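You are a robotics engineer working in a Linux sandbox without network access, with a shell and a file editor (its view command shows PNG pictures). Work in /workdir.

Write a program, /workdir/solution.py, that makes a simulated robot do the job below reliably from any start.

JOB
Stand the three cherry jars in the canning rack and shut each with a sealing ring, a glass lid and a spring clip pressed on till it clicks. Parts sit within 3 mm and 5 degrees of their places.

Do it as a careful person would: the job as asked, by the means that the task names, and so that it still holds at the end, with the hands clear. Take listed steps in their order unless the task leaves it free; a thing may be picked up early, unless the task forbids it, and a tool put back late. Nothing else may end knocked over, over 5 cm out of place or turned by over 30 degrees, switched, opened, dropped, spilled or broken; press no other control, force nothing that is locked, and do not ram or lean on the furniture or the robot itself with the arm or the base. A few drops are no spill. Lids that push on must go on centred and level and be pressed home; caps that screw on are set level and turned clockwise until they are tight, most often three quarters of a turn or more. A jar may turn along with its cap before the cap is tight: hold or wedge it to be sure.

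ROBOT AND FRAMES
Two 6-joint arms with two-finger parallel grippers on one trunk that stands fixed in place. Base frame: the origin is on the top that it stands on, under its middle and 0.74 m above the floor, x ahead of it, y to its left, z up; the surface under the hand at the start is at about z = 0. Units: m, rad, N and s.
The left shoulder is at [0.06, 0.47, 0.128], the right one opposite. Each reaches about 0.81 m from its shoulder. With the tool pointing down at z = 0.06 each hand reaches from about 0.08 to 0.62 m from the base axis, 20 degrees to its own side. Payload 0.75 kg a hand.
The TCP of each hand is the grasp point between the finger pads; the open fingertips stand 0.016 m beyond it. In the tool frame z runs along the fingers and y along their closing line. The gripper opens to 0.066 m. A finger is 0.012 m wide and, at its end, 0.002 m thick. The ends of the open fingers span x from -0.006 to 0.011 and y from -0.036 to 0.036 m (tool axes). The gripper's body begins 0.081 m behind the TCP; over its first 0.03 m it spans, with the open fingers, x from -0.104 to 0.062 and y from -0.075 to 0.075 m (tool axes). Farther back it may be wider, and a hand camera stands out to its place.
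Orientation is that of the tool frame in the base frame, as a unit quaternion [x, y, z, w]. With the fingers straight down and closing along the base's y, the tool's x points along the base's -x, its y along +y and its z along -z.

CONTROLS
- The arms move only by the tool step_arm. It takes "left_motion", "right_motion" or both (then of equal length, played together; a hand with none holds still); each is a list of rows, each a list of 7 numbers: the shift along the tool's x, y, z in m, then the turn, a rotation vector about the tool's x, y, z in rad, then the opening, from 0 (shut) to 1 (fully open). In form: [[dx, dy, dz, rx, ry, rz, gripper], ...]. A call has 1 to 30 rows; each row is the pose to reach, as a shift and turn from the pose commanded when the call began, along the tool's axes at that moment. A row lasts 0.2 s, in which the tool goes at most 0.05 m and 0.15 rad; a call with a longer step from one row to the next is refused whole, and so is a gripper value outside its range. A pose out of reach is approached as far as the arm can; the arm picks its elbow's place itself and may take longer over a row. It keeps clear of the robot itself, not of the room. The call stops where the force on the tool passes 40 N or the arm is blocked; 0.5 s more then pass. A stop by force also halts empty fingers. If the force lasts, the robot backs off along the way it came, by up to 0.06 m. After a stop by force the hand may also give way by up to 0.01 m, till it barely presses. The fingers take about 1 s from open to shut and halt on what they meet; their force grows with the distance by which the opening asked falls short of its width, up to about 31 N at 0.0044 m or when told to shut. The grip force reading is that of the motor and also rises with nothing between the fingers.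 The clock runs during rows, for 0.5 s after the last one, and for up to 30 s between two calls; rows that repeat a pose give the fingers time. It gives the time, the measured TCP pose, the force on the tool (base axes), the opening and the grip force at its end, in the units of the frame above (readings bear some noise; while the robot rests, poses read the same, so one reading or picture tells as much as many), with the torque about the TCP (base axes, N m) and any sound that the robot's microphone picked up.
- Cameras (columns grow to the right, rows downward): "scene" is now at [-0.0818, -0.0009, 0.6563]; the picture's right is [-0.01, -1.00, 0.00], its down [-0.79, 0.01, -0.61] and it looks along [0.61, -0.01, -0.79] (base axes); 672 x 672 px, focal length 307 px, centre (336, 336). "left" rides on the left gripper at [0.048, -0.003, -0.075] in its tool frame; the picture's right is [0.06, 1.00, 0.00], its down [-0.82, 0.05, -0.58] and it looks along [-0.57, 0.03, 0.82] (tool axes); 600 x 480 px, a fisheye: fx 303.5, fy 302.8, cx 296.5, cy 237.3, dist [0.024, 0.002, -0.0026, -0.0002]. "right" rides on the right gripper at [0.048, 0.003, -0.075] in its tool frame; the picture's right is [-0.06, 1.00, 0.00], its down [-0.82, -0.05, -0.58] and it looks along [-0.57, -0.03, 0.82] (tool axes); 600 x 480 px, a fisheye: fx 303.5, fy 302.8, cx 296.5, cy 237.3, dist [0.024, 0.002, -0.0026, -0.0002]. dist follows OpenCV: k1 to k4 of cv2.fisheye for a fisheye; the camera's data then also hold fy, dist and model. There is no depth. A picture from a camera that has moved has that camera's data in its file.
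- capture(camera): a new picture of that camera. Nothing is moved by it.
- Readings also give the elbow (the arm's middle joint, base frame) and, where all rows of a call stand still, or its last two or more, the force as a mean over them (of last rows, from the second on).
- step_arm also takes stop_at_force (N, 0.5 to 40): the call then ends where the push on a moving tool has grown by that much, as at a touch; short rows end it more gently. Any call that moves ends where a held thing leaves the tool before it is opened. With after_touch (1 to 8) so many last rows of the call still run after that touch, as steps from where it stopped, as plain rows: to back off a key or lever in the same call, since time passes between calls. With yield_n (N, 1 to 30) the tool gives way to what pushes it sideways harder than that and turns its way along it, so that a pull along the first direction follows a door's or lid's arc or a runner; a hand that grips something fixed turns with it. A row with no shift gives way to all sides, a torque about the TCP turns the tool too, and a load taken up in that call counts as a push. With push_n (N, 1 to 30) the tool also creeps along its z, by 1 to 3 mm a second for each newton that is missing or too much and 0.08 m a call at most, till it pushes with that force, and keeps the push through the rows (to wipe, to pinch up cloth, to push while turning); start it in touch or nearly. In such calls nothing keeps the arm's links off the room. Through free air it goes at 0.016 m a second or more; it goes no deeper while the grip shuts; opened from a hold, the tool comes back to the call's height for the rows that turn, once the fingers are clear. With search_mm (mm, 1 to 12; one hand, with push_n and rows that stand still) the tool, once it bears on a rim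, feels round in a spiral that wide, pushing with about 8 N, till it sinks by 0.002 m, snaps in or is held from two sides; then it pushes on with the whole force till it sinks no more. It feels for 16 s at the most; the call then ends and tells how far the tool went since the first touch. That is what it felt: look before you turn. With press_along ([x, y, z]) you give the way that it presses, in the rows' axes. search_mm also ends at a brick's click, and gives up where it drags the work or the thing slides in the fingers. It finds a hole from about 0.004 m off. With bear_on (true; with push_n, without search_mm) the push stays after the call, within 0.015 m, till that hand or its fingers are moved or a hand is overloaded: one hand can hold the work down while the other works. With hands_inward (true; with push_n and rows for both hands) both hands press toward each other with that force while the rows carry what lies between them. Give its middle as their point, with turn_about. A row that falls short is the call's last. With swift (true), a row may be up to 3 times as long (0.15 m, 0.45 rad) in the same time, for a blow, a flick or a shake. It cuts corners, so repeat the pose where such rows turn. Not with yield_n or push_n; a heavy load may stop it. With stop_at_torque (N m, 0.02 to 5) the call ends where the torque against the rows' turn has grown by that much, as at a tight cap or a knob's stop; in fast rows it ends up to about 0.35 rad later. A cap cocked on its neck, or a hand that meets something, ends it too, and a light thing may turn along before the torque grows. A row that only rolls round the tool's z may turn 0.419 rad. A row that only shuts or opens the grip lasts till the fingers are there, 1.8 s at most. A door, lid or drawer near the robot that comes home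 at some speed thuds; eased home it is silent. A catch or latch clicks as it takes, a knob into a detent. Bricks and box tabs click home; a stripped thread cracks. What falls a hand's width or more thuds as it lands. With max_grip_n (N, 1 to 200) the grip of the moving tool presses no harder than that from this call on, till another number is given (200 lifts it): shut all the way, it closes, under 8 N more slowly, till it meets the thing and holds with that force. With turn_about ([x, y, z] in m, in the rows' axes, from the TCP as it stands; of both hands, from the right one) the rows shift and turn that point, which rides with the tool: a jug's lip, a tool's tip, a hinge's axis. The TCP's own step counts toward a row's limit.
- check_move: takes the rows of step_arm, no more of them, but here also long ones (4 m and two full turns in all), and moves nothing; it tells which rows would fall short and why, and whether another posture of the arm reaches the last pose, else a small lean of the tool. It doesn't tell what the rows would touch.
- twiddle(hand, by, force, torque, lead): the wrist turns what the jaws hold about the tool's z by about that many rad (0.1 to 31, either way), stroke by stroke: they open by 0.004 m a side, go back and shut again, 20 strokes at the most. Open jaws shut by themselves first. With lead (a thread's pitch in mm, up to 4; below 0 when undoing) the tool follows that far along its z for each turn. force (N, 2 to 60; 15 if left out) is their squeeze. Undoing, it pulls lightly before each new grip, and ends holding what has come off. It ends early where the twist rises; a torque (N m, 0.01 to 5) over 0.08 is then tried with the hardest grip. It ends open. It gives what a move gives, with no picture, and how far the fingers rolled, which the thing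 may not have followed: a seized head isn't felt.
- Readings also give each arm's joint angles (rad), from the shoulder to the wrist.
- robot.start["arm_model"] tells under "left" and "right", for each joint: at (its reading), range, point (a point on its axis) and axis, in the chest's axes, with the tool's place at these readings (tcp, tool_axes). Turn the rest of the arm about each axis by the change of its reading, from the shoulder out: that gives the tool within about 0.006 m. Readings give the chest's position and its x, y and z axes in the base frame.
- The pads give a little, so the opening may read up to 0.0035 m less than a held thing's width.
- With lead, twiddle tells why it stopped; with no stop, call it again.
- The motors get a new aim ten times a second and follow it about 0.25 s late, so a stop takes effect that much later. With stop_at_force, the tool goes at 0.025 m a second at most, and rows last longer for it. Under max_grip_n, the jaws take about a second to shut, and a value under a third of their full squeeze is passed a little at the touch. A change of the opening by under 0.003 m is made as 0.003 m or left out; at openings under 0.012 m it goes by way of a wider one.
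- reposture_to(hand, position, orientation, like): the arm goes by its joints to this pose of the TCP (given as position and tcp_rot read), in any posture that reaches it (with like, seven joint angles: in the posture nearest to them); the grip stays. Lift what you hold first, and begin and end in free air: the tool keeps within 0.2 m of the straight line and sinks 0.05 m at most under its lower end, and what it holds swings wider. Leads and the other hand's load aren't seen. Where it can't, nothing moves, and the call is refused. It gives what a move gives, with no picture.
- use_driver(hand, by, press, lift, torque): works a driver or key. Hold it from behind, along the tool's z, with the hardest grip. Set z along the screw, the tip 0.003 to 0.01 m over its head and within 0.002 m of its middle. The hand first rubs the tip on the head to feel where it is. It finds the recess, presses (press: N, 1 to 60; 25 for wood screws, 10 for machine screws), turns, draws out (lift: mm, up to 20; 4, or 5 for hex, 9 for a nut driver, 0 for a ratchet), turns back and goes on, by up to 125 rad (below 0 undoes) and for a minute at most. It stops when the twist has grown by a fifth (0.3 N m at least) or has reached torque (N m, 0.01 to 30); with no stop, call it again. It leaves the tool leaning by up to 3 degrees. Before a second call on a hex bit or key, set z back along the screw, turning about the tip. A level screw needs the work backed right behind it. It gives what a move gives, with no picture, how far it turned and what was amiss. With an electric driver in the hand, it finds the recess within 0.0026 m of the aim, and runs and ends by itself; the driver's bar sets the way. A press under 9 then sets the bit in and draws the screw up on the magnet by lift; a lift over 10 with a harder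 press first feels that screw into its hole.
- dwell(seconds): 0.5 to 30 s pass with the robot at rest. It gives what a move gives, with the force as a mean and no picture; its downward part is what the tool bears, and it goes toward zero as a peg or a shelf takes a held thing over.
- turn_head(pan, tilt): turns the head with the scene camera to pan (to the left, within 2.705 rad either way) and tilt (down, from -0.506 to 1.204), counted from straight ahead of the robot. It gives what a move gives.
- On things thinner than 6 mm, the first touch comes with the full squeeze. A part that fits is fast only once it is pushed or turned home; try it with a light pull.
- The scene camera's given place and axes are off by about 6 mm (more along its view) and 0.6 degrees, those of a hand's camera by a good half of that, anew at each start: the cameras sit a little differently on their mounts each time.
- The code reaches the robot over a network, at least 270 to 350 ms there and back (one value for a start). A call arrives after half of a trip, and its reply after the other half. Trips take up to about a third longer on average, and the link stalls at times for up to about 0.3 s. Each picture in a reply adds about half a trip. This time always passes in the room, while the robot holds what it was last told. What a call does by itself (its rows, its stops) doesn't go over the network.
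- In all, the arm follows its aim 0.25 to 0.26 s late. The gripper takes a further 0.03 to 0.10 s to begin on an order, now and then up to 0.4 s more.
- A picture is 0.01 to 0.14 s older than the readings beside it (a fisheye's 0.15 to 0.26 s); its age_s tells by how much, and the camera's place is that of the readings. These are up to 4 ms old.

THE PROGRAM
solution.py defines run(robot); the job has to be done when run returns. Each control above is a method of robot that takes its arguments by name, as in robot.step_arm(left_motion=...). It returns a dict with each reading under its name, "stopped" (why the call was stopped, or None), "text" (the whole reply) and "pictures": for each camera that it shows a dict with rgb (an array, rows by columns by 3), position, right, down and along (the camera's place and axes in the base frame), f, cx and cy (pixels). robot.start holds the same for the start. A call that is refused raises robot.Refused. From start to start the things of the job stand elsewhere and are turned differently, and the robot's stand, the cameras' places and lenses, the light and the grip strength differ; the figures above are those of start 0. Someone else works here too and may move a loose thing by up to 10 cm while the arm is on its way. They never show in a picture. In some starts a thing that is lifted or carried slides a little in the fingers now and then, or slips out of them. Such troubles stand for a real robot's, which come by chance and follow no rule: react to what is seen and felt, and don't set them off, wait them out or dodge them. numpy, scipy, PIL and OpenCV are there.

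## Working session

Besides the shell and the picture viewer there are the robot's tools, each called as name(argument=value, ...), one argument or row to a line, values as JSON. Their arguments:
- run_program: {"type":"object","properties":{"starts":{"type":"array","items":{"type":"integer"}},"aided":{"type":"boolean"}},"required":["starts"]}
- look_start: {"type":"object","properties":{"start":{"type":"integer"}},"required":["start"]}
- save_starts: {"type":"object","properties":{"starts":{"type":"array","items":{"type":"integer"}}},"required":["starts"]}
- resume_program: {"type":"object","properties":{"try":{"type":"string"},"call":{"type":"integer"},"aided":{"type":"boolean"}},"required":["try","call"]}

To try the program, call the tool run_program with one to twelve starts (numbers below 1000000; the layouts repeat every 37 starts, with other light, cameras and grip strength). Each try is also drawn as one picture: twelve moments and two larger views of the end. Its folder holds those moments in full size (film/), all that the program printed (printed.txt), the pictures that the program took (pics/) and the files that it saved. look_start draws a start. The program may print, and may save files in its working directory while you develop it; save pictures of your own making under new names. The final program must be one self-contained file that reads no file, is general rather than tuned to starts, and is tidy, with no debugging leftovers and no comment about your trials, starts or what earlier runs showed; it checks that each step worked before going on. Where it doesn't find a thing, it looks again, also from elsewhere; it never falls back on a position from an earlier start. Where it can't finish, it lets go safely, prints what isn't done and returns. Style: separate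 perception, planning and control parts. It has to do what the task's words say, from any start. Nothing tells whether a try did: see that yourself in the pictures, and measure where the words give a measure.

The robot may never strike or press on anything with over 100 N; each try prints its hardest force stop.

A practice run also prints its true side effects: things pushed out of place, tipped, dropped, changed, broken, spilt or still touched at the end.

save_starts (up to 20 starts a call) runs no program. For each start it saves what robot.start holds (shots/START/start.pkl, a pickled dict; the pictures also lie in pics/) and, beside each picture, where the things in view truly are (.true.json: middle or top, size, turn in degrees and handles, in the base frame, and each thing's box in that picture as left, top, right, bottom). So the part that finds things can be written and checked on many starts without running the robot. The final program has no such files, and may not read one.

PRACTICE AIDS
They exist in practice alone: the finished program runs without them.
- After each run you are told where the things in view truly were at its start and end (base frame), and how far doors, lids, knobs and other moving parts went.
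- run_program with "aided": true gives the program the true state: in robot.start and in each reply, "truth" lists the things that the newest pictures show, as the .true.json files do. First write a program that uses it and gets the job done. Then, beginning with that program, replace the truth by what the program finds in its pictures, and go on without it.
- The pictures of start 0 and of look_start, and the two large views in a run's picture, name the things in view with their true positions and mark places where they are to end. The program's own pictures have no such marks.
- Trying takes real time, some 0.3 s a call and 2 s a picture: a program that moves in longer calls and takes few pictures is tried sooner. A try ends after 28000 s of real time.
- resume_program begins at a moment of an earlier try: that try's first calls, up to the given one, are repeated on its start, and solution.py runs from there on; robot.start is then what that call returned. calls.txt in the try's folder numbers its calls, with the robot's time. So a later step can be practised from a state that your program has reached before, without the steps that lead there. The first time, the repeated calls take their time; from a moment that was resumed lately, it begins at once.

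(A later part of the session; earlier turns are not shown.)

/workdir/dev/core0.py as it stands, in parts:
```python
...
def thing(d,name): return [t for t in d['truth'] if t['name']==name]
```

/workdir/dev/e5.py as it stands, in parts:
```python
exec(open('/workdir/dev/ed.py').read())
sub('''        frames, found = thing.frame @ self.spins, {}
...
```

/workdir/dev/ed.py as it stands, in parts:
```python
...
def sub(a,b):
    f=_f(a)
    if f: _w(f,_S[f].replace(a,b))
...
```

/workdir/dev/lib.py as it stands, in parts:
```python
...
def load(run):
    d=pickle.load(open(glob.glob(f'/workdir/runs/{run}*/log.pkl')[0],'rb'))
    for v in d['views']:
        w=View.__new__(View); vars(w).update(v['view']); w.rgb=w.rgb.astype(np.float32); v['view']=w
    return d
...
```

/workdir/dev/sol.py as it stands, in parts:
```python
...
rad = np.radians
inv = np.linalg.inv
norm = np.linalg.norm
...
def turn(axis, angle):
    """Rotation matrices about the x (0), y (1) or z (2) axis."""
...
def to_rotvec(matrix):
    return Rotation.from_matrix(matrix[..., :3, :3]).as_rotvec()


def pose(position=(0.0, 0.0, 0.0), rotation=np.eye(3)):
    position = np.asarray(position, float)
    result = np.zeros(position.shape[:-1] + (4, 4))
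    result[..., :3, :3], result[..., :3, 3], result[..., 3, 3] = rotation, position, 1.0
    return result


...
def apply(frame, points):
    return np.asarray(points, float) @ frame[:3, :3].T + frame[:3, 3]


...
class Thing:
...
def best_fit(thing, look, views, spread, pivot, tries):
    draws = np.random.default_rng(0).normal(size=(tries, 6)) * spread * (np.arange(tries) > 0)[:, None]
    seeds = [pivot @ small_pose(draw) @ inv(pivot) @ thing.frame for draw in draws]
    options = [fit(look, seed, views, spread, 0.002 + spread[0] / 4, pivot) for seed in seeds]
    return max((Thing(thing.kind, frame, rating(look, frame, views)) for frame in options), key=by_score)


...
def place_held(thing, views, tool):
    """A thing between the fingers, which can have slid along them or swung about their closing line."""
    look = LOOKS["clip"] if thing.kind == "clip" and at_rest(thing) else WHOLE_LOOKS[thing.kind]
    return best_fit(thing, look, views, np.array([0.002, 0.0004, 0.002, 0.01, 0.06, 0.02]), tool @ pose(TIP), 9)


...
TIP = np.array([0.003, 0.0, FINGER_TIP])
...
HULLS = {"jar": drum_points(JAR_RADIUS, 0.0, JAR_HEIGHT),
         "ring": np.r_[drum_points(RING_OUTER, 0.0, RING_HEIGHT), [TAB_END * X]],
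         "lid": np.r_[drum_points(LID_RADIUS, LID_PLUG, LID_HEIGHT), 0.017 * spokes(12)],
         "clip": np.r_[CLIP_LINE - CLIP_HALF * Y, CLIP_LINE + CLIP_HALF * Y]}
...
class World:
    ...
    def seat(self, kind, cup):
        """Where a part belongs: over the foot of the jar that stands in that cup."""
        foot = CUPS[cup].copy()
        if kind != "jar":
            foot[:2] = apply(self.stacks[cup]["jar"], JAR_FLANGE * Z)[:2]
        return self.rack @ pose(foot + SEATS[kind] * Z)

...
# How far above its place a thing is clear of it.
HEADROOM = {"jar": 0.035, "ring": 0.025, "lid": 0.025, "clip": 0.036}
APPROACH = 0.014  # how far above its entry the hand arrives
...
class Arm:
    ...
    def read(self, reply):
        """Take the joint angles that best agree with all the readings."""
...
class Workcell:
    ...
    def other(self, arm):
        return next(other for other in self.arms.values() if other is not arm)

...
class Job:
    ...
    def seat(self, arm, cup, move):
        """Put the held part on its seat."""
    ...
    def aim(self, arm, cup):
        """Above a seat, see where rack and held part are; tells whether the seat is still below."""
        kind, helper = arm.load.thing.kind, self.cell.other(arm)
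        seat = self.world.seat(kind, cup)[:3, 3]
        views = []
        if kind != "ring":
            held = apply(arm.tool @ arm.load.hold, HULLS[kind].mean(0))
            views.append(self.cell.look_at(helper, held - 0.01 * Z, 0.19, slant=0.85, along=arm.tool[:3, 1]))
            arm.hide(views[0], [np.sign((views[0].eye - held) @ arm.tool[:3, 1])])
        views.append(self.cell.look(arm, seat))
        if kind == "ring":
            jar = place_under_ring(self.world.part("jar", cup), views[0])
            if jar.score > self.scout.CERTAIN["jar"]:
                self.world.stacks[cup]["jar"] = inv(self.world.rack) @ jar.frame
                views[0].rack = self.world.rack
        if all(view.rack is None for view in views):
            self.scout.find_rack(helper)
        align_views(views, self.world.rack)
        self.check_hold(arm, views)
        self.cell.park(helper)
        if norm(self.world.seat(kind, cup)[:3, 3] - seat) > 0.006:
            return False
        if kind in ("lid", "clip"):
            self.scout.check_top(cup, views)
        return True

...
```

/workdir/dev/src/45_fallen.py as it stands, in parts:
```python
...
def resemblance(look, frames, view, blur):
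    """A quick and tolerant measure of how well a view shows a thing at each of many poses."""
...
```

```bash
cd /workdir; cat dev/ed.py; cat dev/mk2.sh; cat > /tmp/e1.py <<'EOF'
exec(open('/workdir/dev/ed.py').read())
sub('''    return best_fit(thing, look, views, np.array([0.002, 0.0004, 0.002, 0.01, 0.06, 0.02]), tool @ pose(TIP), 9)
''','''    spread, pivot = np.array([0.002, 0.0004, 0.002, 0.01, 0.06, 0.02]), tool @ pose(TIP)
    near = best_fit(thing, look, views, spread, pivot, 9)
    sideways, out = np.arange(-0.012, 0.013, 0.003), np.arange(-0.009, 0.031 if thing.kind == "jar" else 0.013, 0.003)
    x, z, swing = (grid.ravel() for grid in np.meshgrid(sideways, out, rad(np.arange(-48, 49, 6))))
    frames = pivot @ pose(np.c_[x, 0 * x, z], turn(1, swing)) @ inv(pivot) @ thing.frame
    hints = np.mean([resemblance(look, frames, view, 0.0015) for view in views], 0)
    far = max((best_fit(Thing(thing.kind, frames[k]), look, views, spread, pivot, 1)
               for k in np.argsort(-hints)[:8]), key=by_score)
    return far if far.score > max(0.35, near.score + 0.12) else near
''')
sub('''HEADROOM = {"jar": 0.035,''','''HEADROOM = {"jar": 0.047,''')
sub('''        """Above a seat, see where rack and held part are; tells whether the seat is still below."""
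        kind, helper = arm.load.thing.kind, self.cell.other(arm)
''','''        """Above a seat, see where rack and held part are; tells whether both are still about where they were."""
        kind, hold, helper = arm.load.thing.kind, arm.load.hold, self.cell.other(arm)
''')
sub('''            held = apply(arm.tool @ arm.load.hold, HULLS[kind].mean(0))
''','''            held = apply(arm.tool @ hold, HULLS[kind].mean(0))
''')
sub('''        if norm(self.world.seat(kind, cup)[:3, 3] - seat) > 0.006:
            return False
''','''        slide = inv(hold) @ arm.load.hold
        if (norm(self.world.seat(kind, cup)[:3, 3] - seat) > 0.006
                or norm(slide[:3, 3]) > 0.009 or norm(to_rotvec(slide)) > rad(15)):
            return False
''')
EOF
python3 /tmp/e1.py; diff -r dev/src dev/src_old10; cat dev/h2.py
```

```text
import glob,atexit,sys
_S={f:open(f).read() for f in sorted(glob.glob('/workdir/dev/src/*.py'))}
def _f(a):
    F=[f for f,s in _S.items() for _ in range(s.count(a))]
    if len(F)!=1: print('EDIT FAILED (%d matches):'%len(F),a[:90]);return None
    return F[0]
def _w(f,s): _S[f]=s;open(f,'w').write(s)
def sub(a,b):
    f=_f(a)
    if f: _w(f,_S[f].replace(a,b))
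def between(a,b,new):
    f=_f(a)
    if f: s=_S[f];i=s.index(a);j=s.index(b,i) if b else len(s);_w(f,s[:i]+new+s[j:])
#!/bin/sh
cd /workdir && cat dev/src/*.py dev/h2.py $1 > solution.py && python3 -m py_compile solution.py
diff -r dev/src/40_finding.py dev/src_old10/40_finding.py
354,362c354
<     spread, pivot = np.array([0.002, 0.0004, 0.002, 0.01, 0.06, 0.02]), tool @ pose(TIP)
<     near = best_fit(thing, look, views, spread, pivot, 9)
<     sideways, out = np.arange(-0.012, 0.013, 0.003), np.arange(-0.009, 0.031 if thing.kind == "jar" else 0.013, 0.003)
<     x, z, swing = (grid.ravel() for grid in np.meshgrid(sideways, out, rad(np.arange(-48, 49, 6))))
<     frames = pivot @ pose(np.c_[x, 0 * x, z], turn(1, swing)) @ inv(pivot) @ thing.frame
<     hints = np.mean([resemblance(look, frames, view, 0.0015) for view in views], 0)
<     far = max((best_fit(Thing(thing.kind, frames[k]), look, views, spread, pivot, 1)
<                for k in np.argsort(-hints)[:8]), key=by_score)
<     return far if far.score > max(0.35, near.score + 0.12) else near
---
>     return best_fit(thing, look, views, np.array([0.002, 0.0004, 0.002, 0.01, 0.06, 0.02]), tool @ pose(TIP), 9)
diff -r dev/src/55_handling.py dev/src_old10/55_handling.py
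225c225
< HEADROOM = {"jar": 0.047, "ring": 0.025, "lid": 0.025, "clip": 0.036}
---
> HEADROOM = {"jar": 0.035, "ring": 0.025, "lid": 0.025, "clip": 0.036}
diff -r dev/src/90_job.py dev/src_old10/90_job.py
200,201c200,201
<         """Above a seat, see where rack and held part are; tells whether both are still about where they were."""
<         kind, hold, helper = arm.load.thing.kind, arm.load.hold, self.cell.other(arm)
---
>         """Above a seat, see where rack and held part are; tells whether the seat is still below."""
>         kind, helper = arm.load.thing.kind, self.cell.other(arm)
205c205
<             held = apply(arm.tool @ hold, HULLS[kind].mean(0))
---
>             held = apply(arm.tool @ arm.load.hold, HULLS[kind].mean(0))
219,221c219
<         slide = inv(hold) @ arm.load.hold
<         if (norm(self.world.seat(kind, cup)[:3, 3] - seat) > 0.006
<                 or norm(slide[:3, 3]) > 0.009 or norm(to_rotvec(slide)) > rad(15)):
---
>         if norm(self.world.seat(kind, cup)[:3, 3] - seat) > 0.006:
# ---- dev harness 2
import pickle, time, traceback, sys, functools
np.set_printoptions(precision=1,suppress=True,linewidth=200)
deg=np.degrees
KIND={'open cherry jar':'jar','sealing ring':'ring','glass lid':'lid','spring clip':'clip'}
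CENTRE={'clip':-.0065*Z,'lid':.0095*Z,'jar':.0425*Z,'ring':.0045*X+.0015*Z}
class Spy:
    def __init__(s,robot):
        s._r=robot; s.start=robot.start; s.Refused=robot.Refused; s.log=[]; s.truth=robot.start.get('truth') or []; s.n=0; s.clock=0; s.rack=None; s.last={}
    def __getattr__(s,k):
        if k.startswith('__'): raise AttributeError(k)
        def call(**kw):
            if s.n>CAP: raise SystemExit
            cut=k=='step_arm' and inject(kw)
            d=getattr(s._r,k)(**kw); s.n+=1
            if cut: d=dict(d,stopped='injected: the held thing left the tool')
            s.n+=0; s.clock=d.get('clock',s.clock)
            if k=='capture':
                s.truth=d.get('truth') or []
                for t in s.truth:
                    if t['name']=='canning rack': s.rack=t
            else:
                s.log.append((s.n,k,kw,{a:b for a,b in d.items() if a not in('truth','pictures','text')}))
                if d.get('heard') or d.get('stopped'): T('!!',k,d.get('heard'),d.get('stopped'))
            return d
        return call
TR=open('trace.txt','w');VIEWS=[];EVENTS=[];JOB=None
def T(*a): print('%4d %4.0fs'%(SPY.n,SPY.clock),*a,file=TR,flush=True)
def mm(v): return (np.asarray(v)*1e3).round(1)
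def gauge():
    if SPY.rack is None or 'rack' not in JOB.world.furniture: return 0*X
    return (JOB.world.rack[:3,3]-SPY.rack['centre'])*[1,1,0]
def versus(thing,truth=None):
    c=apply(thing.frame,CENTRE[thing.kind]);C=[t for t in (truth or SPY.truth) if KIND.get(t['name'])==thing.kind]
    s='at %s tilt %.0f'%(mm(c).round(),deg(np.arccos(min(1,np.abs(thing.frame[2,:3]).max()))))
    if not C: return s
    t=min(C,key=lambda t:norm(c-t['centre']));return s+' err %s T(tilt %d z %s)'%(mm(c-t['centre']-gauge()),t['tilt'],mm(t['foot_top_z']))
def wrap_method(cls,name,after=None,before=None):
    f=getattr(cls,name)
    @functools.wraps(f)
    def g(*a,**k):
        if before: before(*a,**k)
        r=f(*a,**k)
        if after: after(r,*a,**k)
        return r
    setattr(cls,name,g)
def stack(): return [f.name for f in traceback.extract_stack() if f.name not in('g','<lambda>','stack','keep_view','look','look_at','<listcomp>')][-3:]
def keep_view(v,side,arm=None):
    v.n=SPY.n;loads={a.side:(a.load.thing.kind,a.tool@a.load.hold,a.tool) for a in JOB.cell.arms.values() if a.load}
    VIEWS.append(dict(n=SPY.n,side=side,tag=stack(),truth=SPY.truth,view={k:x for k,x in vars(v).items() if k not in('rgb','clear','fields')},
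        q=arm and arm.q,width=arm and arm.width,loads=loads,rack=JOB.world.furniture.get('rack'),loose=[(t.kind,t.frame) for t in JOB.world.loose],stacks=[dict(s) for s in JOB.world.stacks]))
wrap_method(Arm,'look',lambda v,arm:keep_view(v,arm.side,arm))
wrap_method(Workcell,'overview',lambda v,c:keep_view(v,'scene'))
def after_look(v,cell,arm,target):
    VIEWS[-1].update(target=target,seen_rack=v.rack)
    if norm((target-cell.world.rack[:3,3])[:2])<RACK_RADIUS+.03:
        T('   rack',arm.side[0],stack()[-1],'none' if v.rack is None else '%s yaw %.1f'%(mm(v.rack[:3,3]),deg(bearing(v.rack[:,0]))))
wrap_method(Workcell,'look',after_look)
wrap_method(Calibration,'add',lambda r,c,side,*a:T('cal',side,'%.2f'%r) if r>.5 or len(c.sightings)%7==0 else 0)
def after_explore(r,s):
    allt={}
    for v in VIEWS:
        for t in v['truth']: allt[t['name'],tuple(t['centre'])]=t
    T('gauge',mm(gauge()),{k:mm(f[:2,3]).round() for k,f in s.world.furniture.items()})
    for th in s.world.loose: T('  found',th.kind,'%.2f'%th.score,versus(th,list(allt.values())))
wrap_method(Scout,'explore',after_explore)
wrap_method(Scout,'inspect',lambda r,s,th,side:T('inspect',th.kind,side[0],r and len(r),'%.2f'%th.score,versus(th)))
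wrap_method(Scout,'search',lambda r,s,kind:T('FOUND',versus(r)),before=lambda s,kind:T('SEARCH',kind,s.world.missing and mm(s.world.missing.position)));wrap_method(Scout,'survey',before=lambda s,spots,*w:T('survey',len(spots)))
wrap_method(Scout,'find_rack',before=lambda s,arm:T('FIND RACK'))
def lean(F,g): return deg(angle_between((F@g.tool)[:3,2],-Z))
wrap_method(Job,'advance',before=lambda j,k,c:T('=====',k,'cup',c))
wrap_method(Job,'pick',lambda r,j,arm,th,m,v:T('picked w %.1f'%(arm.width*1e3),'hold',mm(arm.load.hold[:3,3]-inv(m.grasp.tool)[:3,3])),
    before=lambda j,arm,th,m,v:T('move',m.side,'g%d'%GRASPS[th.kind].index(m.grasp),'final' if m.final else 'stage %s'%mm(m.goal[:2,3]),'cost %.2f lean %.0f/%.0f'%(m.cost,lean(m.source,m.grasp),lean(m.goal,m.grasp))))
wrap_method(Arm,'trim',lambda r,a,*x:T('   trim',mm(r)))
wrap_method(Arm,'lower',lambda r,a,goal,point,*x,**k:T('   lower',mm(a.miss(goal,point))))
_pu=place_under_ring
def place_under_ring(j,v):
    r=_pu(j,v);T('   jar under %.2f'%r.score,mm(r.position-j.position));return r
wrap_method(Arm,'grip',lambda r,a,w,*x:T('   shut w %.1f'%(a.width*1e3)) if w==0 else 0)
wrap_method(Arm,'press',lambda r,a,f:T('   press',f,'tip',mm(apply(a.tool,TIP)),SPY.log[-1][3][a.side+'_wrist_force']))
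_ph=place_held
def place_held(th,views,tool):
    view=views[0];r=_ph(th,views,tool);d=inv(tool)@r.frame@inv(th.frame)@tool
    T('   held %.2f'%r.score,'shift',mm(apply(d,TIP)-TIP),'rot',deg(to_rotvec(d)).round(1),versus(r,[v for v in VIEWS if v['n']==view.n][0]['truth']));return r
def after_seat(r,j,arm,th,cup):
    off=inv(j.world.seat(th.kind,cup))@th.frame
    T('SEATED' if r else 'NOT SEATED',th.kind,'%.2f'%rating(look_of(th),th.frame,[LASTV[-1]]),'off',mm(off[:3,3]),versus(th))
LASTV=[];wrap_method(Arm,'look',lambda v,arm:LASTV.__setitem__(slice(None),[v]))
wrap_method(Scout,'sits',after_seat)
wrap_method(Job,'press',lambda r,j,p,f:T('PRESSED',p.kind,mm(r),j.clicked))
wrap_method(Job,'__init__',lambda r,j,robot:globals().__setitem__('JOB',j))
def on_trouble(self,*a): Exception.__init__(self,*a);T('TROUBLE',*a,stack()[:2])
Trouble.__init__=on_trouble
class _P(pickle.Pickler):
    def reducer_override(s,o):
        if isinstance(o,type) and globals().get(o.__name__) is o and o.__module__==__name__: return (eval,('__import__("sys")._cls["%s"]'%o.__name__,))
        if isinstance(o,Spy): return (dict,())
        return NotImplemented
sys._cls=globals()
def checkpoint(name):
    with open(f'ck_{name}.pkl','wb') as f: _P(f).dump((SPY.n,JOB))
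wrap_method(Job,'advance',before=lambda j,k,c:checkpoint('%s%d_%d'%(k,c,SPY.n)))
_run=run
def run(robot):
    global SPY
    SPY=Spy(robot); t=time.time()
    try: (globals().get('experiment') or _run)(SPY)
    except SystemExit: print('CAPPED');T('CAPPED')
    except Exception: traceback.print_exc(file=sys.stdout);traceback.print_exc(file=TR)
    finally:
        pickle.dump(dict(log=SPY.log,views=VIEWS),open('log.pkl','wb'))
        T('calls',SPY.n,'pics',len(VIEWS),'real',round(time.time()-t),'cpu',round(time.process_time()))
def resume(robot,run,n):
    import glob
    global JOB
    d='/workdir/runs/'+run;f=max((f for f in glob.glob(d+'/ck_*') if int(f.split('_')[-1][:-4])<=n),key=lambda f:int(f.split('_')[-1][:-4]))
    JOB=J=pickle.load(open(f,'rb'))[1];J.cell.link.robot=robot;robot.n=n
    log=pickle.load(open(d+'/log.pkl','rb'))['log']
    for a in J.cell.arms.values():
        s=a.side
        for m,k,kw,rep in log:
            if m>n: break
            if k=='reposture_to' and kw['hand']==s: a.aim=pose(kw['position'],Rotation.from_quat(kw['orientation']).as_matrix())
            if k=='step_arm' and s+'_motion' in kw: r=kw[s+'_motion'][-1];a.aim=a.aim@small_pose(np.array(r[:6]));a.opening=r[6]*FULL_OPENING
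        a.read(robot.start)
    J.cell.parked=set()
    return J
def truth_near(kind,p): return min((t for t in SPY.truth if KIND.get(t['name'])==kind),key=lambda t:norm(p-np.array(t['centre'])),default=None)

def carried(path,p,start,goal):
    if p.bare<len(p.points):
        tools=p.model.tool(path);low=(tools[:,2,:3]@p.points[p.bare:].T).min(1)+tools[:,2,3]
        T('   carry len %.0f'%(norm(np.diff(tools[:,:3,3],axis=0),axis=1).sum()*1e3),'z',mm(low[np.linspace(0,len(low)-1,7).astype(int)]).round().astype(int))
wrap_method(Planner,'route',carried)

CAP=1150
DROP=dict(armed=False,row=None,arm=None)
def rng():
    if 'rng' not in DROP: DROP['rng']=np.random.default_rng(int(SPY.start['pictures']['scene']['rgb'].sum())%2**31)
    return DROP['rng']
def arm_drop(arm,corners,pace=.04):
    if DROP['armed'] and arm.load is not None:
        n=len(arm.timed(np.asarray(corners),pace));DROP.update(armed=False,arm=arm,row=min(n-1,int(rng().uniform(.1,1.2)*n)));T('   will drop at row',DROP['row'],'of',n)
wrap_method(Arm,'travel',before=arm_drop)
def inject(kw):
    if DROP['row'] is None: return False
    arm=DROP['arm'];key=arm.side+'_motion';rows=kw[key];k=DROP['row']
    if k>=len(rows): DROP['row']-=len(rows);return False
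    k=min(k,26);rows=[list(r) for r in (rows+[rows[-1]]*3)[:k+3]];arm.opening=min(FULL_OPENING,arm.width+.012)
    for r in rows[k+1:]: r[6]=arm.opening/FULL_OPENING
    kw[key]=rows;DROP['row']=None;return True
def tell_bugs(cls,name):
    f=getattr(cls,name)
    @functools.wraps(f)
    def g(*a,**k):
        try: return f(*a,**k)
        except Trouble: raise
        except Exception: T('BUG');traceback.print_exc(file=TR);traceback.print_exc(file=sys.stdout);raise
    setattr(cls,name,g)
for _c,_n in((Job,'advance'),(Job,'let_go'),(Scout,'explore')): tell_bugs(_c,_n)
wrap_method(Job,'dislodge',before=lambda j,th:(T('===== DISLODGE',th.kind,mm(inv(j.world.rack)[:3,:3]@(middle(th)-j.world.rack[:3,3])).round(),[len(s) for s in j.world.stacks],versus(th)),checkpoint('dis_%d'%SPY.n)))
tell_bugs(Job,'dislodge')
_fl=find_lodged
def find_lodged(kind,views,*a):
    r=_fl(kind,views,*a);T('  lodged?',kind,['s%.0f'%deg(angle_between(v.eye-middle(r[0]),Z)) for v in views] if r else '',*['| %.2f %s'%(t.score,versus(t)[:48]) for t in r[:2]]);return r
```

```bash
cd /workdir; sh dev/mk2.sh; cat dev/t2.sh
```

```text
#!/bin/sh
# t2.sh run from to : compact trace
awk -v a=$2 -v b=$3 '$1>=a && $1<=b' runs/$1/trace.txt | grep -v -E " (rack [lr] after_look \[|trim |cal |jar under|carry len|survey|===== [jrlc])" | sed -E 's/^ *([0-9]+) +[0-9]+s +/\1 /; s/\[ +/[/g; s/  +/ /g; s/\. / /g; s/\.\]/]/g; s/ \[.(bring|let_go|pick|advance|seat|travel|play|recover|do|shift|dislodge|set_down|carry|go|aim|prepare|lower).*//' | cut -c1-140
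```

run_program(
  starts=[135,136,137,138,139,140,141,142,143,144,145,146],
  aided=true,
)

```text
start 135: the program ran to its end; ended at 1900 s after 800 calls; force stops 0; side effects: none; picture: runs/047_start135/film.png
truly, at the start (base frame, m): canning rack middle [0.276, 0.015, 0.023], turned 86.0 degrees; open cherry jar middle [0.336, 0.198, 0.042], turned 74.0 degrees; sealing ring middle [0.337, -0.193, 0.022], turned -94.0 degrees; glass lid middle [0.469, -0.162, 0.018], turned 84.0 degrees; open cherry jar middle [0.24, 0.297, 0.042], turned -92.0 degrees; sealing ring middle [0.331, -0.283, 0.022], turned -94.0 degrees; glass lid middle [0.496, -0.311, 0.014], turned 48.0 degrees; open cherry jar middle [0.215, 0.42, 0.042], turned 128.0 degrees; sealing ring middle [0.326, -0.372, 0.022], turned -94.0 degrees; glass lid middle [0.248, -0.497, 0.01], turned 138.0 degrees; spring clip middle [0.4, 0.286, 0.015], turned 86.0 degrees; spring clip middle [0.18, 0.255, 0.007], turned 89.0 degrees; spring clip middle [0.365, 0.465, 0.007], turned -126.0 degrees; leaflet middle [0.614, 0.027, 0.133], turned -89.0 degrees; ring board middle [0.377, -0.286, 0.011], turned -94.0 degrees; clip board middle [0.434, 0.334, 0.019], turned -90.0 degrees
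truly, at the end (base frame, m): canning rack middle [0.329, -0.006, 0.023], turned 91.0 degrees; open cherry jar middle [0.267, -0.008, 0.052], turned 17.0 degrees; sealing ring middle [0.359, 0.044, 0.094], turned -180.0 degrees; glass lid middle [0.361, -0.059, 0.096], turned -100.0 degrees; open cherry jar middle [0.361, -0.059, 0.052], turned 10.0 degrees; sealing ring middle [0.365, -0.057, 0.094], turned -58.0 degrees; glass lid middle [0.267, -0.008, 0.096], turned 121.0 degrees; open cherry jar middle [0.359, 0.048, 0.052], turned 113.0 degrees; sealing ring middle [0.268, -0.003, 0.094], turned -13.0 degrees; glass lid middle [0.36, 0.049, 0.096], turned 109.0 degrees; spring clip middle [0.267, -0.008, 0.099], turned -14.0 degrees; spring clip middle [0.359, 0.048, 0.099], turned 2.0 degrees; spring clip middle [0.361, -0.059, 0.099], turned -59.0 degrees; clip board middle [0.434, 0.334, 0.019], turned -90.0 degrees; ring board middle [0.376, -0.286, 0.011], turned -94.0 degrees; canning pot middle [0.628, 0.46, 0.085], turned -90.0 degrees
lid for cup 2: the right arm was stopped: stopped in row 30 (right hand): the held thing left the tool; the commanded pose is now the measured one
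lid for cup 2: it has fallen
All three jars are in the rack and shut.

start 136: the program ran to its end; ended at 1791 s after 752 calls; force stops 0; side effects: none; picture: runs/047_start136/film.png
truly, at the start (base frame, m): canning rack middle [0.35, 0.045, 0.023], turned -1.0 degrees; open cherry jar middle [0.108, 0.098, 0.042], turned -179.0 degrees; sealing ring middle [0.236, -0.152, 0.022], turned -89.0 degrees; glass lid middle [0.369, -0.122, 0.018], turned 166.0 degrees; open cherry jar middle [0.093, 0.287, 0.042], turned 160.0 degrees; sealing ring middle [0.238, -0.242, 0.022], turned -89.0 degrees; glass lid middle [0.378, -0.23, 0.018], turned -54.0 degrees; open cherry jar middle [0.222, 0.257, 0.042], turned -144.0 degrees; sealing ring middle [0.24, -0.332, 0.022], turned -89.0 degrees; glass lid middle [0.341, -0.453, 0.01], turned 171.0 degrees; spring clip middle [0.293, 0.457, 0.013], turned -78.0 degrees; spring clip middle [0.394, 0.462, 0.011], turned 76.0 degrees; spring clip middle [0.2, 0.525, 0.007], turned -98.0 degrees; ring board middle [0.283, -0.241, 0.011], turned -89.0 degrees; leaflet middle [0.62, 0.106, 0.133], turned -89.0 degrees; clip board middle [0.344, 0.366, 0.019], turned -88.0 degrees
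truly, at the end (base frame, m): canning rack middle [0.35, 0.045, 0.023], turned -1.0 degrees; open cherry jar middle [0.351, 0.108, 0.052], turned -60.0 degrees; sealing ring middle [0.351, 0.103, 0.094], turned 179.0 degrees; glass lid middle [0.352, 0.107, 0.096], turned 52.0 degrees; open cherry jar middle [0.295, 0.016, 0.052], turned -142.0 degrees; sealing ring middle [0.399, 0.012, 0.094], turned 121.0 degrees; glass lid middle [0.295, 0.017, 0.096], turned -70.0 degrees; open cherry jar middle [0.403, 0.014, 0.052], turned -129.0 degrees; sealing ring middle [0.297, 0.011, 0.094], turned -165.0 degrees; glass lid middle [0.403, 0.015, 0.096], turned 104.0 degrees; spring clip middle [0.403, 0.014, 0.099], turned -61.0 degrees; spring clip middle [0.351, 0.108, 0.099], turned -2.0 degrees; spring clip middle [0.295, 0.016, 0.099], turned -166.0 degrees; clip board middle [0.344, 0.366, 0.019], turned -88.0 degrees; canning pot middle [0.578, 0.51, 0.085], turned -90.0 degrees; ring board middle [0.283, -0.241, 0.011], turned -89.0 degrees
lid for cup 2: the right arm was stopped: stopped in row 10 (right hand): the held thing left the tool; the commanded pose is now the measured one
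lid for cup 2: it has fallen
All three jars are in the rack and shut.

start 137: the program ran to its end; ended at 1800 s after 774 calls; force stops 0; side effects: none; picture: runs/047_start137/film.png
truly, at the start (base frame, m): canning rack middle [0.348, 0.042, 0.023], turned -87.0 degrees; open cherry jar middle [0.139, 0.052, 0.042], turned -44.0 degrees; sealing ring middle [0.278, -0.155, 0.022], turned -90.0 degrees; glass lid middle [0.471, -0.217, 0.01], turned -104.0 degrees; open cherry jar middle [0.283, 0.371, 0.042], turned 95.0 degrees; sealing ring middle [0.278, -0.245, 0.022], turned -90.0 degrees; glass lid middle [0.366, -0.207, 0.018], turned -94.0 degrees; open cherry jar middle [0.24, 0.488, 0.042], turned -165.0 degrees; sealing ring middle [0.278, -0.335, 0.022], turned -90.0 degrees; glass lid middle [0.057, -0.306, 0.01], turned -65.0 degrees; spring clip middle [0.483, 0.307, 0.007], turned 27.0 degrees; spring clip middle [0.188, 0.319, 0.007], turned 91.0 degrees; spring clip middle [0.406, 0.227, 0.011], turned 21.0 degrees; ring board middle [0.323, -0.245, 0.011], turned -90.0 degrees; leaflet middle [0.625, 0.028, 0.133], turned -92.0 degrees; clip board middle [0.384, 0.364, 0.019], turned -91.0 degrees
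truly, at the end (base frame, m): canning rack middle [0.348, 0.042, 0.023], turned -87.0 degrees; open cherry jar middle [0.319, -0.014, 0.052], turned -58.0 degrees; sealing ring middle [0.311, 0.092, 0.094], turned 123.0 degrees; glass lid middle [0.315, 0.094, 0.096], turned -101.0 degrees; open cherry jar middle [0.315, 0.094, 0.052], turned 19.0 degrees; sealing ring middle [0.405, 0.043, 0.094], turned 124.0 degrees; glass lid middle [0.409, 0.045, 0.096], turned 26.0 degrees; open cherry jar middle [0.41, 0.045, 0.052], turned 135.0 degrees; sealing ring middle [0.323, -0.01, 0.094], turned -42.0 degrees; glass lid middle [0.319, -0.013, 0.096], turned 57.0 degrees; spring clip middle [0.41, 0.045, 0.099], turned -57.0 degrees; spring clip middle [0.319, -0.014, 0.099], turned 137.0 degrees; spring clip middle [0.315, 0.094, 0.099], turned 124.0 degrees; clip board middle [0.384, 0.364, 0.019], turned -91.0 degrees; canning pot middle [0.628, 0.51, 0.085], turned -90.0 degrees; ring board middle [0.323, -0.245, 0.011], turned -90.0 degrees
lid for cup 2: it is not where it was seen
All three jars are in the rack and shut.

start 138: the program ran to its end; ended at 1785 s after 740 calls; force stops 0; side effects: none; picture: runs/047_start138/film.png
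truly, at the start (base frame, m): canning rack middle [0.307, -0.008, 0.023], turned 93.0 degrees; open cherry jar middle [0.485, 0.201, 0.042], turned 56.0 degrees; sealing ring middle [0.273, -0.198, 0.022], turned -91.0 degrees; glass lid middle [0.514, -0.335, 0.01], turned -165.0 degrees; open cherry jar middle [0.246, 0.313, 0.042], turned 72.0 degrees; sealing ring middle [0.272, -0.288, 0.022], turned -91.0 degrees; glass lid middle [0.479, -0.177, 0.01], turned 89.0 degrees; open cherry jar middle [0.146, 0.358, 0.042], turned -53.0 degrees; sealing ring middle [0.27, -0.378, 0.022], turned -91.0 degrees; glass lid middle [0.267, -0.475, 0.01], turned 106.0 degrees; spring clip middle [0.257, 0.194, 0.007], turned -33.0 degrees; spring clip middle [0.335, 0.183, 0.012], turned 100.0 degrees; spring clip middle [0.423, 0.454, 0.013], turned 44.0 degrees; ring board middle [0.317, -0.288, 0.011], turned -91.0 degrees; leaflet middle [0.648, 0.043, 0.133], turned -86.0 degrees; clip board middle [0.391, 0.306, 0.019], turned -90.0 degrees
truly, at the end (base frame, m): canning rack middle [0.307, -0.008, 0.023], turned 93.0 degrees; open cherry jar middle [0.341, -0.061, 0.052], turned 68.0 degrees; sealing ring middle [0.332, 0.045, 0.094], turned 124.0 degrees; glass lid middle [0.336, 0.047, 0.096], turned 110.0 degrees; open cherry jar middle [0.245, -0.012, 0.052], turned 170.0 degrees; sealing ring middle [0.345, -0.058, 0.094], turned -56.0 degrees; glass lid middle [0.341, -0.061, 0.096], turned 179.0 degrees; open cherry jar middle [0.335, 0.047, 0.052], turned 170.0 degrees; sealing ring middle [0.249, -0.014, 0.094], turned -116.0 degrees; glass lid middle [0.245, -0.012, 0.096], turned 106.0 degrees; spring clip middle [0.335, 0.047, 0.099], turned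 124.0 degrees; spring clip middle [0.341, -0.061, 0.099], turned 124.0 degrees; spring clip middle [0.245, -0.012, 0.099], turned -117.0 degrees; ring board middle [0.317, -0.289, 0.011], turned -91.0 degrees; clip board middle [0.391, 0.306, 0.019], turned -90.0 degrees; canning pot middle [0.628, 0.46, 0.085], turned -90.0 degrees
jar for cup 2: it has moved
jar for cup 1: it does not sit as it should
All three jars are in the rack and shut.

start 139: the program ran to its end; ended at 1811 s after 780 calls; force stops 0; side effects: none; picture: runs/047_start139/film.png
truly, at the start (base frame, m): canning rack middle [0.313, 0.098, 0.023], turned 12.0 degrees; open cherry jar middle [0.105, 0.276, 0.042], turned 159.0 degrees; sealing ring middle [0.284, -0.151, 0.022], turned -88.0 degrees; glass lid middle [0.166, -0.183, 0.01], turned -27.0 degrees; open cherry jar middle [0.237, 0.482, 0.042], turned -49.0 degrees; sealing ring middle [0.287, -0.241, 0.022], turned -88.0 degrees; glass lid middle [0.399, -0.3, 0.018], turned 12.0 degrees; open cherry jar middle [0.249, 0.308, 0.042], turned 56.0 degrees; sealing ring middle [0.289, -0.331, 0.022], turned -88.0 degrees; glass lid middle [0.139, -0.317, 0.01], turned 114.0 degrees; spring clip middle [0.305, 0.432, 0.011], turned 142.0 degrees; spring clip middle [0.421, 0.379, 0.014], turned 96.0 degrees; spring clip middle [0.463, 0.505, 0.007], turned 93.0 degrees; ring board middle [0.332, -0.24, 0.011], turned -88.0 degrees; leaflet middle [0.62, 0.14, 0.133], turned -81.0 degrees; clip board middle [0.375, 0.423, 0.019], turned -87.0 degrees
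truly, at the end (base frame, m): canning rack middle [0.313, 0.098, 0.023], turned 12.0 degrees; open cherry jar middle [0.3, 0.159, 0.052], turned -111.0 degrees; sealing ring middle [0.297, 0.155, 0.094], turned 149.0 degrees; glass lid middle [0.373, 0.08, 0.096], turned -133.0 degrees; open cherry jar middle [0.372, 0.08, 0.052], turned 129.0 degrees; sealing ring middle [0.263, 0.054, 0.094], turned 118.0 degrees; glass lid middle [0.301, 0.159, 0.096], turned 161.0 degrees; open cherry jar middle [0.268, 0.056, 0.052], turned -142.0 degrees; sealing ring middle [0.372, 0.075, 0.094], turned 179.0 degrees; glass lid middle [0.268, 0.057, 0.096], turned -70.0 degrees; spring clip middle [0.3, 0.159, 0.099], turned 147.0 degrees; spring clip middle [0.372, 0.08, 0.099], turned -3.0 degrees; spring clip middle [0.268, 0.056, 0.099], turned 116.0 degrees; clip board middle [0.375, 0.423, 0.019], turned -87.0 degrees; canning pot middle [0.628, 0.56, 0.085], turned -90.0 degrees; ring board middle [0.332, -0.24, 0.011], turned -88.0 degrees
All three jars are in the rack and shut.

start 140: the program ran to its end; ended at 1610 s after 701 calls; force stops 0; side effects: none; picture: runs/047_start140/film.png
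truly, at the start (base frame, m): canning rack middle [0.403, -0.094, 0.023], turned -174.0 degrees; open cherry jar middle [0.226, 0.092, 0.042], turned 42.0 degrees; sealing ring middle [0.278, -0.305, 0.022], turned -90.0 degrees; glass lid middle [0.168, -0.357, 0.01], turned -126.0 degrees; open cherry jar middle [0.301, 0.184, 0.042], turned -93.0 degrees; sealing ring middle [0.278, -0.395, 0.022], turned -90.0 degrees; glass lid middle [0.489, -0.365, 0.01], turned -74.0 degrees; open cherry jar middle [0.052, 0.247, 0.042], turned 71.0 degrees; sealing ring middle [0.278, -0.485, 0.022], turned -90.0 degrees; glass lid middle [0.36, -0.515, 0.018], turned 100.0 degrees; spring clip middle [0.166, -0.108, 0.007], turned 78.0 degrees; spring clip middle [0.203, 0.188, 0.007], turned -97.0 degrees; spring clip middle [0.446, 0.105, 0.015], turned -3.0 degrees; ring board middle [0.323, -0.395, 0.011], turned -90.0 degrees; canning pot middle [0.628, 0.36, 0.085], turned -90.0 degrees; clip board middle [0.43, 0.23, 0.019], turned -84.0 degrees
truly, at the end (base frame, m): canning rack middle [0.403, -0.094, 0.023], turned -174.0 degrees; open cherry jar middle [0.409, -0.156, 0.052], turned 17.0 degrees; sealing ring middle [0.405, -0.155, 0.094], turned 85.0 degrees; glass lid middle [0.41, -0.156, 0.096], turned -154.0 degrees; open cherry jar middle [0.453, -0.058, 0.052], turned 18.0 degrees; sealing ring middle [0.449, -0.058, 0.094], turned 93.0 degrees; glass lid middle [0.347, -0.069, 0.096], turned 172.0 degrees; open cherry jar middle [0.346, -0.069, 0.052], turned 104.0 degrees; sealing ring middle [0.35, -0.066, 0.094], turned -53.0 degrees; glass lid middle [0.454, -0.057, 0.096], turned 173.0 degrees; spring clip middle [0.453, -0.058, 0.099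], turned -97.0 degrees; spring clip middle [0.409, -0.156, 0.099], turned -98.0 degrees; spring clip middle [0.346, -0.069, 0.099], turned 127.0 degrees; ring board middle [0.323, -0.395, 0.011], turned -90.0 degrees
jar for cup 3: it has moved
All three jars are in the rack and shut.

start 141: the program ran to its end; ended at 1817 s after 774 calls; force stops 0; side effects: none; picture: runs/047_start141/film.png
truly, at the start (base frame, m): canning rack middle [0.363, 0.049, 0.023], turned -88.0 degrees; open cherry jar middle [0.277, 0.361, 0.042], turned -48.0 degrees; sealing ring middle [0.278, -0.155, 0.022], turned -90.0 degrees; glass lid middle [0.412, -0.168, 0.018], turned -160.0 degrees; open cherry jar middle [0.187, 0.214, 0.042], turned 44.0 degrees; sealing ring middle [0.278, -0.245, 0.022], turned -90.0 degrees; glass lid middle [0.508, -0.279, 0.01], turned 1.0 degrees; open cherry jar middle [0.148, 0.355, 0.042], turned 41.0 degrees; sealing ring middle [0.278, -0.335, 0.022], turned -90.0 degrees; glass lid middle [0.496, -0.412, 0.01], turned 81.0 degrees; spring clip middle [0.453, 0.474, 0.012], turned -153.0 degrees; spring clip middle [0.493, 0.28, 0.007], turned -87.0 degrees; spring clip middle [0.343, 0.49, 0.013], turned 107.0 degrees; ring board middle [0.323, -0.245, 0.011], turned -90.0 degrees; clip board middle [0.411, 0.349, 0.019], turned -82.0 degrees; leaflet middle [0.666, 0.053, 0.133], turned -90.0 degrees
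truly, at the end (base frame, m): canning rack middle [0.363, 0.049, 0.023], turned -88.0 degrees; open cherry jar middle [0.331, 0.102, 0.052], turned -91.0 degrees; sealing ring middle [0.331, 0.098, 0.094], turned -176.0 degrees; glass lid middle [0.424, 0.051, 0.096], turned -79.0 degrees; open cherry jar middle [0.424, 0.051, 0.052], turned -20.0 degrees; sealing ring middle [0.328, -0.007, 0.094], turned 103.0 degrees; glass lid middle [0.333, -0.006, 0.096], turned 134.0 degrees; open cherry jar middle [0.333, -0.006, 0.052], turned -92.0 degrees; sealing ring middle [0.42, 0.048, 0.094], turned 122.0 degrees; glass lid middle [0.331, 0.103, 0.096], turned -102.0 degrees; spring clip middle [0.331, 0.102, 0.099], turned -178.0 degrees; spring clip middle [0.333, -0.006, 0.099], turned 107.0 degrees; spring clip middle [0.424, 0.051, 0.099], turned 121.0 degrees; clip board middle [0.411, 0.349, 0.019], turned -82.0 degrees; ring board middle [0.323, -0.245, 0.011], turned -90.0 degrees; canning pot middle [0.628, 0.51, 0.085], turned -90.0 degrees
jar for cup 3: it has moved
jar for cup 3: it is not where it was seen
jar for cup 3: there is no free way for the arm
lid for cup 3: there is no free way for the arm
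All three jars are in the rack and shut.

start 142: the program ran to its end; ended at 1617 s after 702 calls; force stops 0; side effects: none; picture: runs/047_start142/film.png
truly, at the start (base frame, m): canning rack middle [0.385, -0.003, 0.023], turned 1.0 degrees; open cherry jar middle [0.114, 0.175, 0.042], turned 122.0 degrees; sealing ring middle [0.271, -0.199, 0.022], turned -92.0 degrees; glass lid middle [0.58, -0.226, 0.01], turned 132.0 degrees; open cherry jar middle [0.153, 0.325, 0.042], turned -10.0 degrees; sealing ring middle [0.267, -0.289, 0.022], turned -92.0 degrees; glass lid middle [0.415, -0.17, 0.018], turned -173.0 degrees; open cherry jar middle [0.274, 0.427, 0.042], turned 174.0 degrees; sealing ring middle [0.264, -0.378, 0.022], turned -92.0 degrees; glass lid middle [0.482, -0.349, 0.01], turned 43.0 degrees; spring clip middle [0.3, 0.371, 0.007], turned 25.0 degrees; spring clip middle [0.413, 0.364, 0.015], turned -59.0 degrees; spring clip middle [0.356, 0.205, 0.012], turned 117.0 degrees; ring board middle [0.313, -0.29, 0.011], turned -92.0 degrees; clip board middle [0.385, 0.329, 0.019], turned -78.0 degrees; leaflet middle [0.663, 0.054, 0.133], turned -93.0 degrees
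truly, at the end (base frame, m): canning rack middle [0.385, -0.003, 0.023], turned 1.0 degrees; open cherry jar middle [0.384, 0.059, 0.052], turned 153.0 degrees; sealing ring middle [0.384, 0.054, 0.094], turned -179.0 degrees; glass lid middle [0.332, -0.035, 0.096], turned 171.0 degrees; open cherry jar middle [0.44, -0.032, 0.052], turned -82.0 degrees; sealing ring middle [0.435, -0.034, 0.094], turned 107.0 degrees; glass lid middle [0.439, -0.033, 0.096], turned -155.0 degrees; open cherry jar middle [0.331, -0.035, 0.052], turned 127.0 degrees; sealing ring middle [0.336, -0.033, 0.094], turned -61.0 degrees; glass lid middle [0.384, 0.058, 0.096], turned -41.0 degrees; spring clip middle [0.331, -0.035, 0.099], turned 121.0 degrees; spring clip middle [0.384, 0.059, 0.099], turned 0.0 degrees; spring clip middle [0.44, -0.032, 0.099], turned 122.0 degrees; clip board middle [0.385, 0.329, 0.019], turned -78.0 degrees; ring board middle [0.313, -0.29, 0.011], turned -92.0 degrees; canning pot middle [0.628, 0.46, 0.085], turned -90.0 degrees
clip for cup 3: the left arm was stopped: stopped in row 12 (left hand): the held thing left the tool; the commanded pose is now the measured one
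clip for cup 3: it has fallen
All three jars are in the rack and shut.

start 143: the program ran to its end; ended at 1558 s after 668 calls; force stops 0; side effects: none; picture: runs/047_start143/film.png
truly, at the start (base frame, m): canning rack middle [0.329, -0.014, 0.023], turned -83.0 degrees; open cherry jar middle [0.24, 0.182, 0.042], turned -1.0 degrees; sealing ring middle [0.251, -0.238, 0.022], turned -84.0 degrees; glass lid middle [0.477, -0.229, 0.01], turned -121.0 degrees; open cherry jar middle [0.273, 0.444, 0.042], turned -25.0 degrees; sealing ring middle [0.261, -0.327, 0.022], turned -84.0 degrees; glass lid middle [0.365, -0.431, 0.018], turned -63.0 degrees; open cherry jar middle [0.168, 0.337, 0.042], turned 147.0 degrees; sealing ring middle [0.271, -0.417, 0.022], turned -84.0 degrees; glass lid middle [0.579, -0.336, 0.01], turned 107.0 degrees; spring clip middle [0.48, -0.033, 0.007], turned -106.0 degrees; spring clip middle [0.473, 0.225, 0.007], turned -24.0 degrees; spring clip middle [0.308, 0.215, 0.011], turned 82.0 degrees; ring board middle [0.306, -0.322, 0.011], turned -84.0 degrees; clip board middle [0.373, 0.323, 0.019], turned -93.0 degrees; leaflet middle [0.661, 0.004, 0.133], turned -91.0 degrees
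truly, at the end (base frame, m): canning rack middle [0.329, -0.014, 0.023], turned -83.0 degrees; open cherry jar middle [0.305, -0.07, 0.052], turned -115.0 degrees; sealing ring middle [0.286, 0.034, 0.094], turned 112.0 degrees; glass lid middle [0.305, -0.07, 0.096], turned -82.0 degrees; open cherry jar middle [0.291, 0.036, 0.052], turned 143.0 degrees; sealing ring middle [0.386, -0.006, 0.094], turned 97.0 degrees; glass lid middle [0.391, -0.006, 0.096], turned -30.0 degrees; open cherry jar middle [0.391, -0.006, 0.052], turned 137.0 degrees; sealing ring middle [0.31, -0.068, 0.094], turned -68.0 degrees; glass lid middle [0.29, 0.036, 0.096], turned 72.0 degrees; spring clip middle [0.291, 0.036, 0.099], turned -67.0 degrees; spring clip middle [0.305, -0.07, 0.099], turned -68.0 degrees; spring clip middle [0.391, -0.006, 0.099], turned 98.0 degrees; ring board middle [0.306, -0.323, 0.011], turned -84.0 degrees; clip board middle [0.374, 0.323, 0.019], turned -93.0 degrees; canning pot middle [0.628, 0.46, 0.085], turned -90.0 degrees
lid for cup 2: it has moved
All three jars are in the rack and shut.

start 144: the program ran to its end; ended at 1823 s after 763 calls; force stops 0; side effects: none; picture: runs/047_start144/film.png
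truly, at the start (base frame, m): canning rack middle [0.243, 0.049, 0.023], turned 11.0 degrees; open cherry jar middle [0.186, 0.271, 0.042], turned -66.0 degrees; sealing ring middle [0.199, -0.147, 0.022], turned -90.0 degrees; glass lid middle [0.336, -0.211, 0.018], turned -89.0 degrees; open cherry jar middle [0.077, 0.269, 0.042], turned 75.0 degrees; sealing ring middle [0.199, -0.237, 0.022], turned -90.0 degrees; glass lid middle [0.431, -0.003, 0.01], turned 25.0 degrees; open cherry jar middle [0.196, 0.52, 0.042], turned -116.0 degrees; sealing ring middle [0.2, -0.327, 0.022], turned -90.0 degrees; glass lid middle [0.316, -0.434, 0.01], turned 2.0 degrees; spring clip middle [0.386, 0.531, 0.007], turned 122.0 degrees; spring clip middle [0.315, 0.523, 0.011], turned 17.0 degrees; spring clip middle [0.282, 0.439, 0.015], turned -82.0 degrees; leaflet middle [0.597, 0.067, 0.133], turned -86.0 degrees; clip board middle [0.33, 0.367, 0.019], turned -84.0 degrees; ring board middle [0.244, -0.237, 0.011], turned -90.0 degrees
truly, at the end (base frame, m): canning rack middle [0.243, 0.049, 0.023], turned 11.0 degrees; open cherry jar middle [0.301, 0.029, 0.052], turned -53.0 degrees; sealing ring middle [0.197, 0.013, 0.094], turned -19.0 degrees; glass lid middle [0.231, 0.11, 0.096], turned 54.0 degrees; open cherry jar middle [0.231, 0.111, 0.052], turned 171.0 degrees; sealing ring middle [0.302, 0.024, 0.094], turned -169.0 degrees; glass lid middle [0.195, 0.009, 0.096], turned 75.0 degrees; open cherry jar middle [0.195, 0.008, 0.052], turned 54.0 degrees; sealing ring middle [0.228, 0.107, 0.094], turned 131.0 degrees; glass lid middle [0.3, 0.029, 0.096], turned 84.0 degrees; spring clip middle [0.195, 0.008, 0.099], turned 161.0 degrees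; spring clip middle [0.301, 0.029, 0.099], turned 11.0 degrees; spring clip middle [0.231, 0.111, 0.099], turned 131.0 degrees; clip board middle [0.33, 0.367, 0.019], turned -84.0 degrees; canning pot middle [0.578, 0.51, 0.085], turned -90.0 degrees; ring board middle [0.244, -0.237, 0.011], turned -90.0 degrees
jar for cup 1: it has moved
clip for cup 2: it has moved
All three jars are in the rack and shut.

start 145: the program ran to its end; ended at 1589 s after 673 calls; force stops 0; side effects: none; picture: runs/047_start145/film.png
truly, at the start (base frame, m): canning rack middle [0.313, -0.002, 0.023], turned -95.0 degrees; open cherry jar middle [0.134, 0.199, 0.042], turned -96.0 degrees; sealing ring middle [0.272, -0.193, 0.022], turned -93.0 degrees; glass lid middle [0.49, -0.33, 0.01], turned -102.0 degrees; open cherry jar middle [0.047, 0.224, 0.042], turned -33.0 degrees; sealing ring middle [0.267, -0.283, 0.022], turned -93.0 degrees; glass lid middle [0.467, -0.184, 0.01], turned 155.0 degrees; open cherry jar middle [0.274, 0.307, 0.042], turned -57.0 degrees; sealing ring middle [0.262, -0.373, 0.022], turned -93.0 degrees; glass lid middle [0.269, -0.507, 0.01], turned 26.0 degrees; spring clip middle [0.215, 0.402, 0.007], turned 17.0 degrees; spring clip middle [0.46, 0.344, 0.011], turned 88.0 degrees; spring clip middle [0.37, 0.419, 0.015], turned -107.0 degrees; ring board middle [0.312, -0.285, 0.011], turned -93.0 degrees; leaflet middle [0.642, 0.031, 0.133], turned -87.0 degrees; clip board middle [0.413, 0.296, 0.019], turned -81.0 degrees
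truly, at the end (base frame, m): canning rack middle [0.313, -0.002, 0.023], turned -95.0 degrees; open cherry jar middle [0.374, -0.008, 0.052], turned -73.0 degrees; sealing ring middle [0.282, -0.051, 0.094], turned -64.0 degrees; glass lid middle [0.374, -0.009, 0.096], turned 160.0 degrees; open cherry jar middle [0.277, -0.054, 0.052], turned 2.0 degrees; sealing ring middle [0.283, 0.052, 0.094], turned 113.0 degrees; glass lid middle [0.277, -0.054, 0.096], turned -171.0 degrees; open cherry jar middle [0.287, 0.054, 0.052], turned -107.0 degrees; sealing ring middle [0.377, -0.005, 0.094], turned -33.0 degrees; glass lid middle [0.287, 0.054, 0.096], turned 17.0 degrees; spring clip middle [0.374, -0.008, 0.099], turned 146.0 degrees; spring clip middle [0.287, 0.054, 0.099], turned -66.0 degrees; spring clip middle [0.277, -0.054, 0.099], turned 115.0 degrees; ring board middle [0.311, -0.286, 0.011], turned -93.0 degrees; clip board middle [0.413, 0.296, 0.019], turned -81.0 degrees
All three jars are in the rack and shut.

start 146: the program ran to its end; ended at 1623 s after 688 calls; force stops 0; side effects: none; picture: runs/047_start146/film.png
truly, at the start (base frame, m): canning rack middle [0.324, 0.039, 0.023], turned -88.0 degrees; open cherry jar middle [0.265, 0.411, 0.042], turned -71.0 degrees; sealing ring middle [0.225, -0.173, 0.022], turned -82.0 degrees; glass lid middle [0.348, -0.235, 0.018], turned 28.0 degrees; open cherry jar middle [0.132, 0.309, 0.042], turned -61.0 degrees; sealing ring middle [0.238, -0.262, 0.022], turned -82.0 degrees; glass lid middle [0.489, -0.168, 0.01], turned -178.0 degrees; open cherry jar middle [0.221, 0.541, 0.042], turned 91.0 degrees; sealing ring middle [0.251, -0.351, 0.022],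 turned -82.0 degrees; glass lid middle [0.377, -0.344, 0.018], turned 51.0 degrees; spring clip middle [0.49, 0.162, 0.007], turned 110.0 degrees; spring clip middle [0.402, 0.227, 0.015], turned 8.0 degrees; spring clip middle [0.434, 0.492, 0.011], turned -171.0 degrees; clip board middle [0.388, 0.345, 0.019], turned -90.0 degrees; ring board middle [0.283, -0.256, 0.011], turned -82.0 degrees; leaflet middle [0.654, 0.031, 0.133], turned -91.0 degrees
truly, at the end (base frame, m): canning rack middle [0.324, 0.039, 0.023], turned -88.0 degrees; open cherry jar middle [0.296, -0.015, 0.052], turned -129.0 degrees; sealing ring middle [0.288, 0.09, 0.094], turned 124.0 degrees; glass lid middle [0.386, 0.041, 0.096], turned 160.0 degrees; open cherry jar middle [0.387, 0.041, 0.052], turned -47.0 degrees; sealing ring middle [0.3, -0.013, 0.094], turned -58.0 degrees; glass lid middle [0.297, -0.015, 0.096], turned -148.0 degrees; open cherry jar middle [0.291, 0.092, 0.052], turned -174.0 degrees; sealing ring middle [0.382, 0.039, 0.094], turned 111.0 degrees; glass lid middle [0.292, 0.092, 0.096], turned -153.0 degrees; spring clip middle [0.296, -0.015, 0.099], turned 122.0 degrees; spring clip middle [0.387, 0.041, 0.099], turned 106.0 degrees; spring clip middle [0.291, 0.092, 0.099], turned 121.0 degrees; clip board middle [0.388, 0.345, 0.019], turned -90.0 degrees; ring board middle [0.283, -0.256, 0.011], turned -82.0 degrees; canning pot middle [0.628, 0.51, 0.085], turned -90.0 degrees
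All three jars are in the rack and shut.
```

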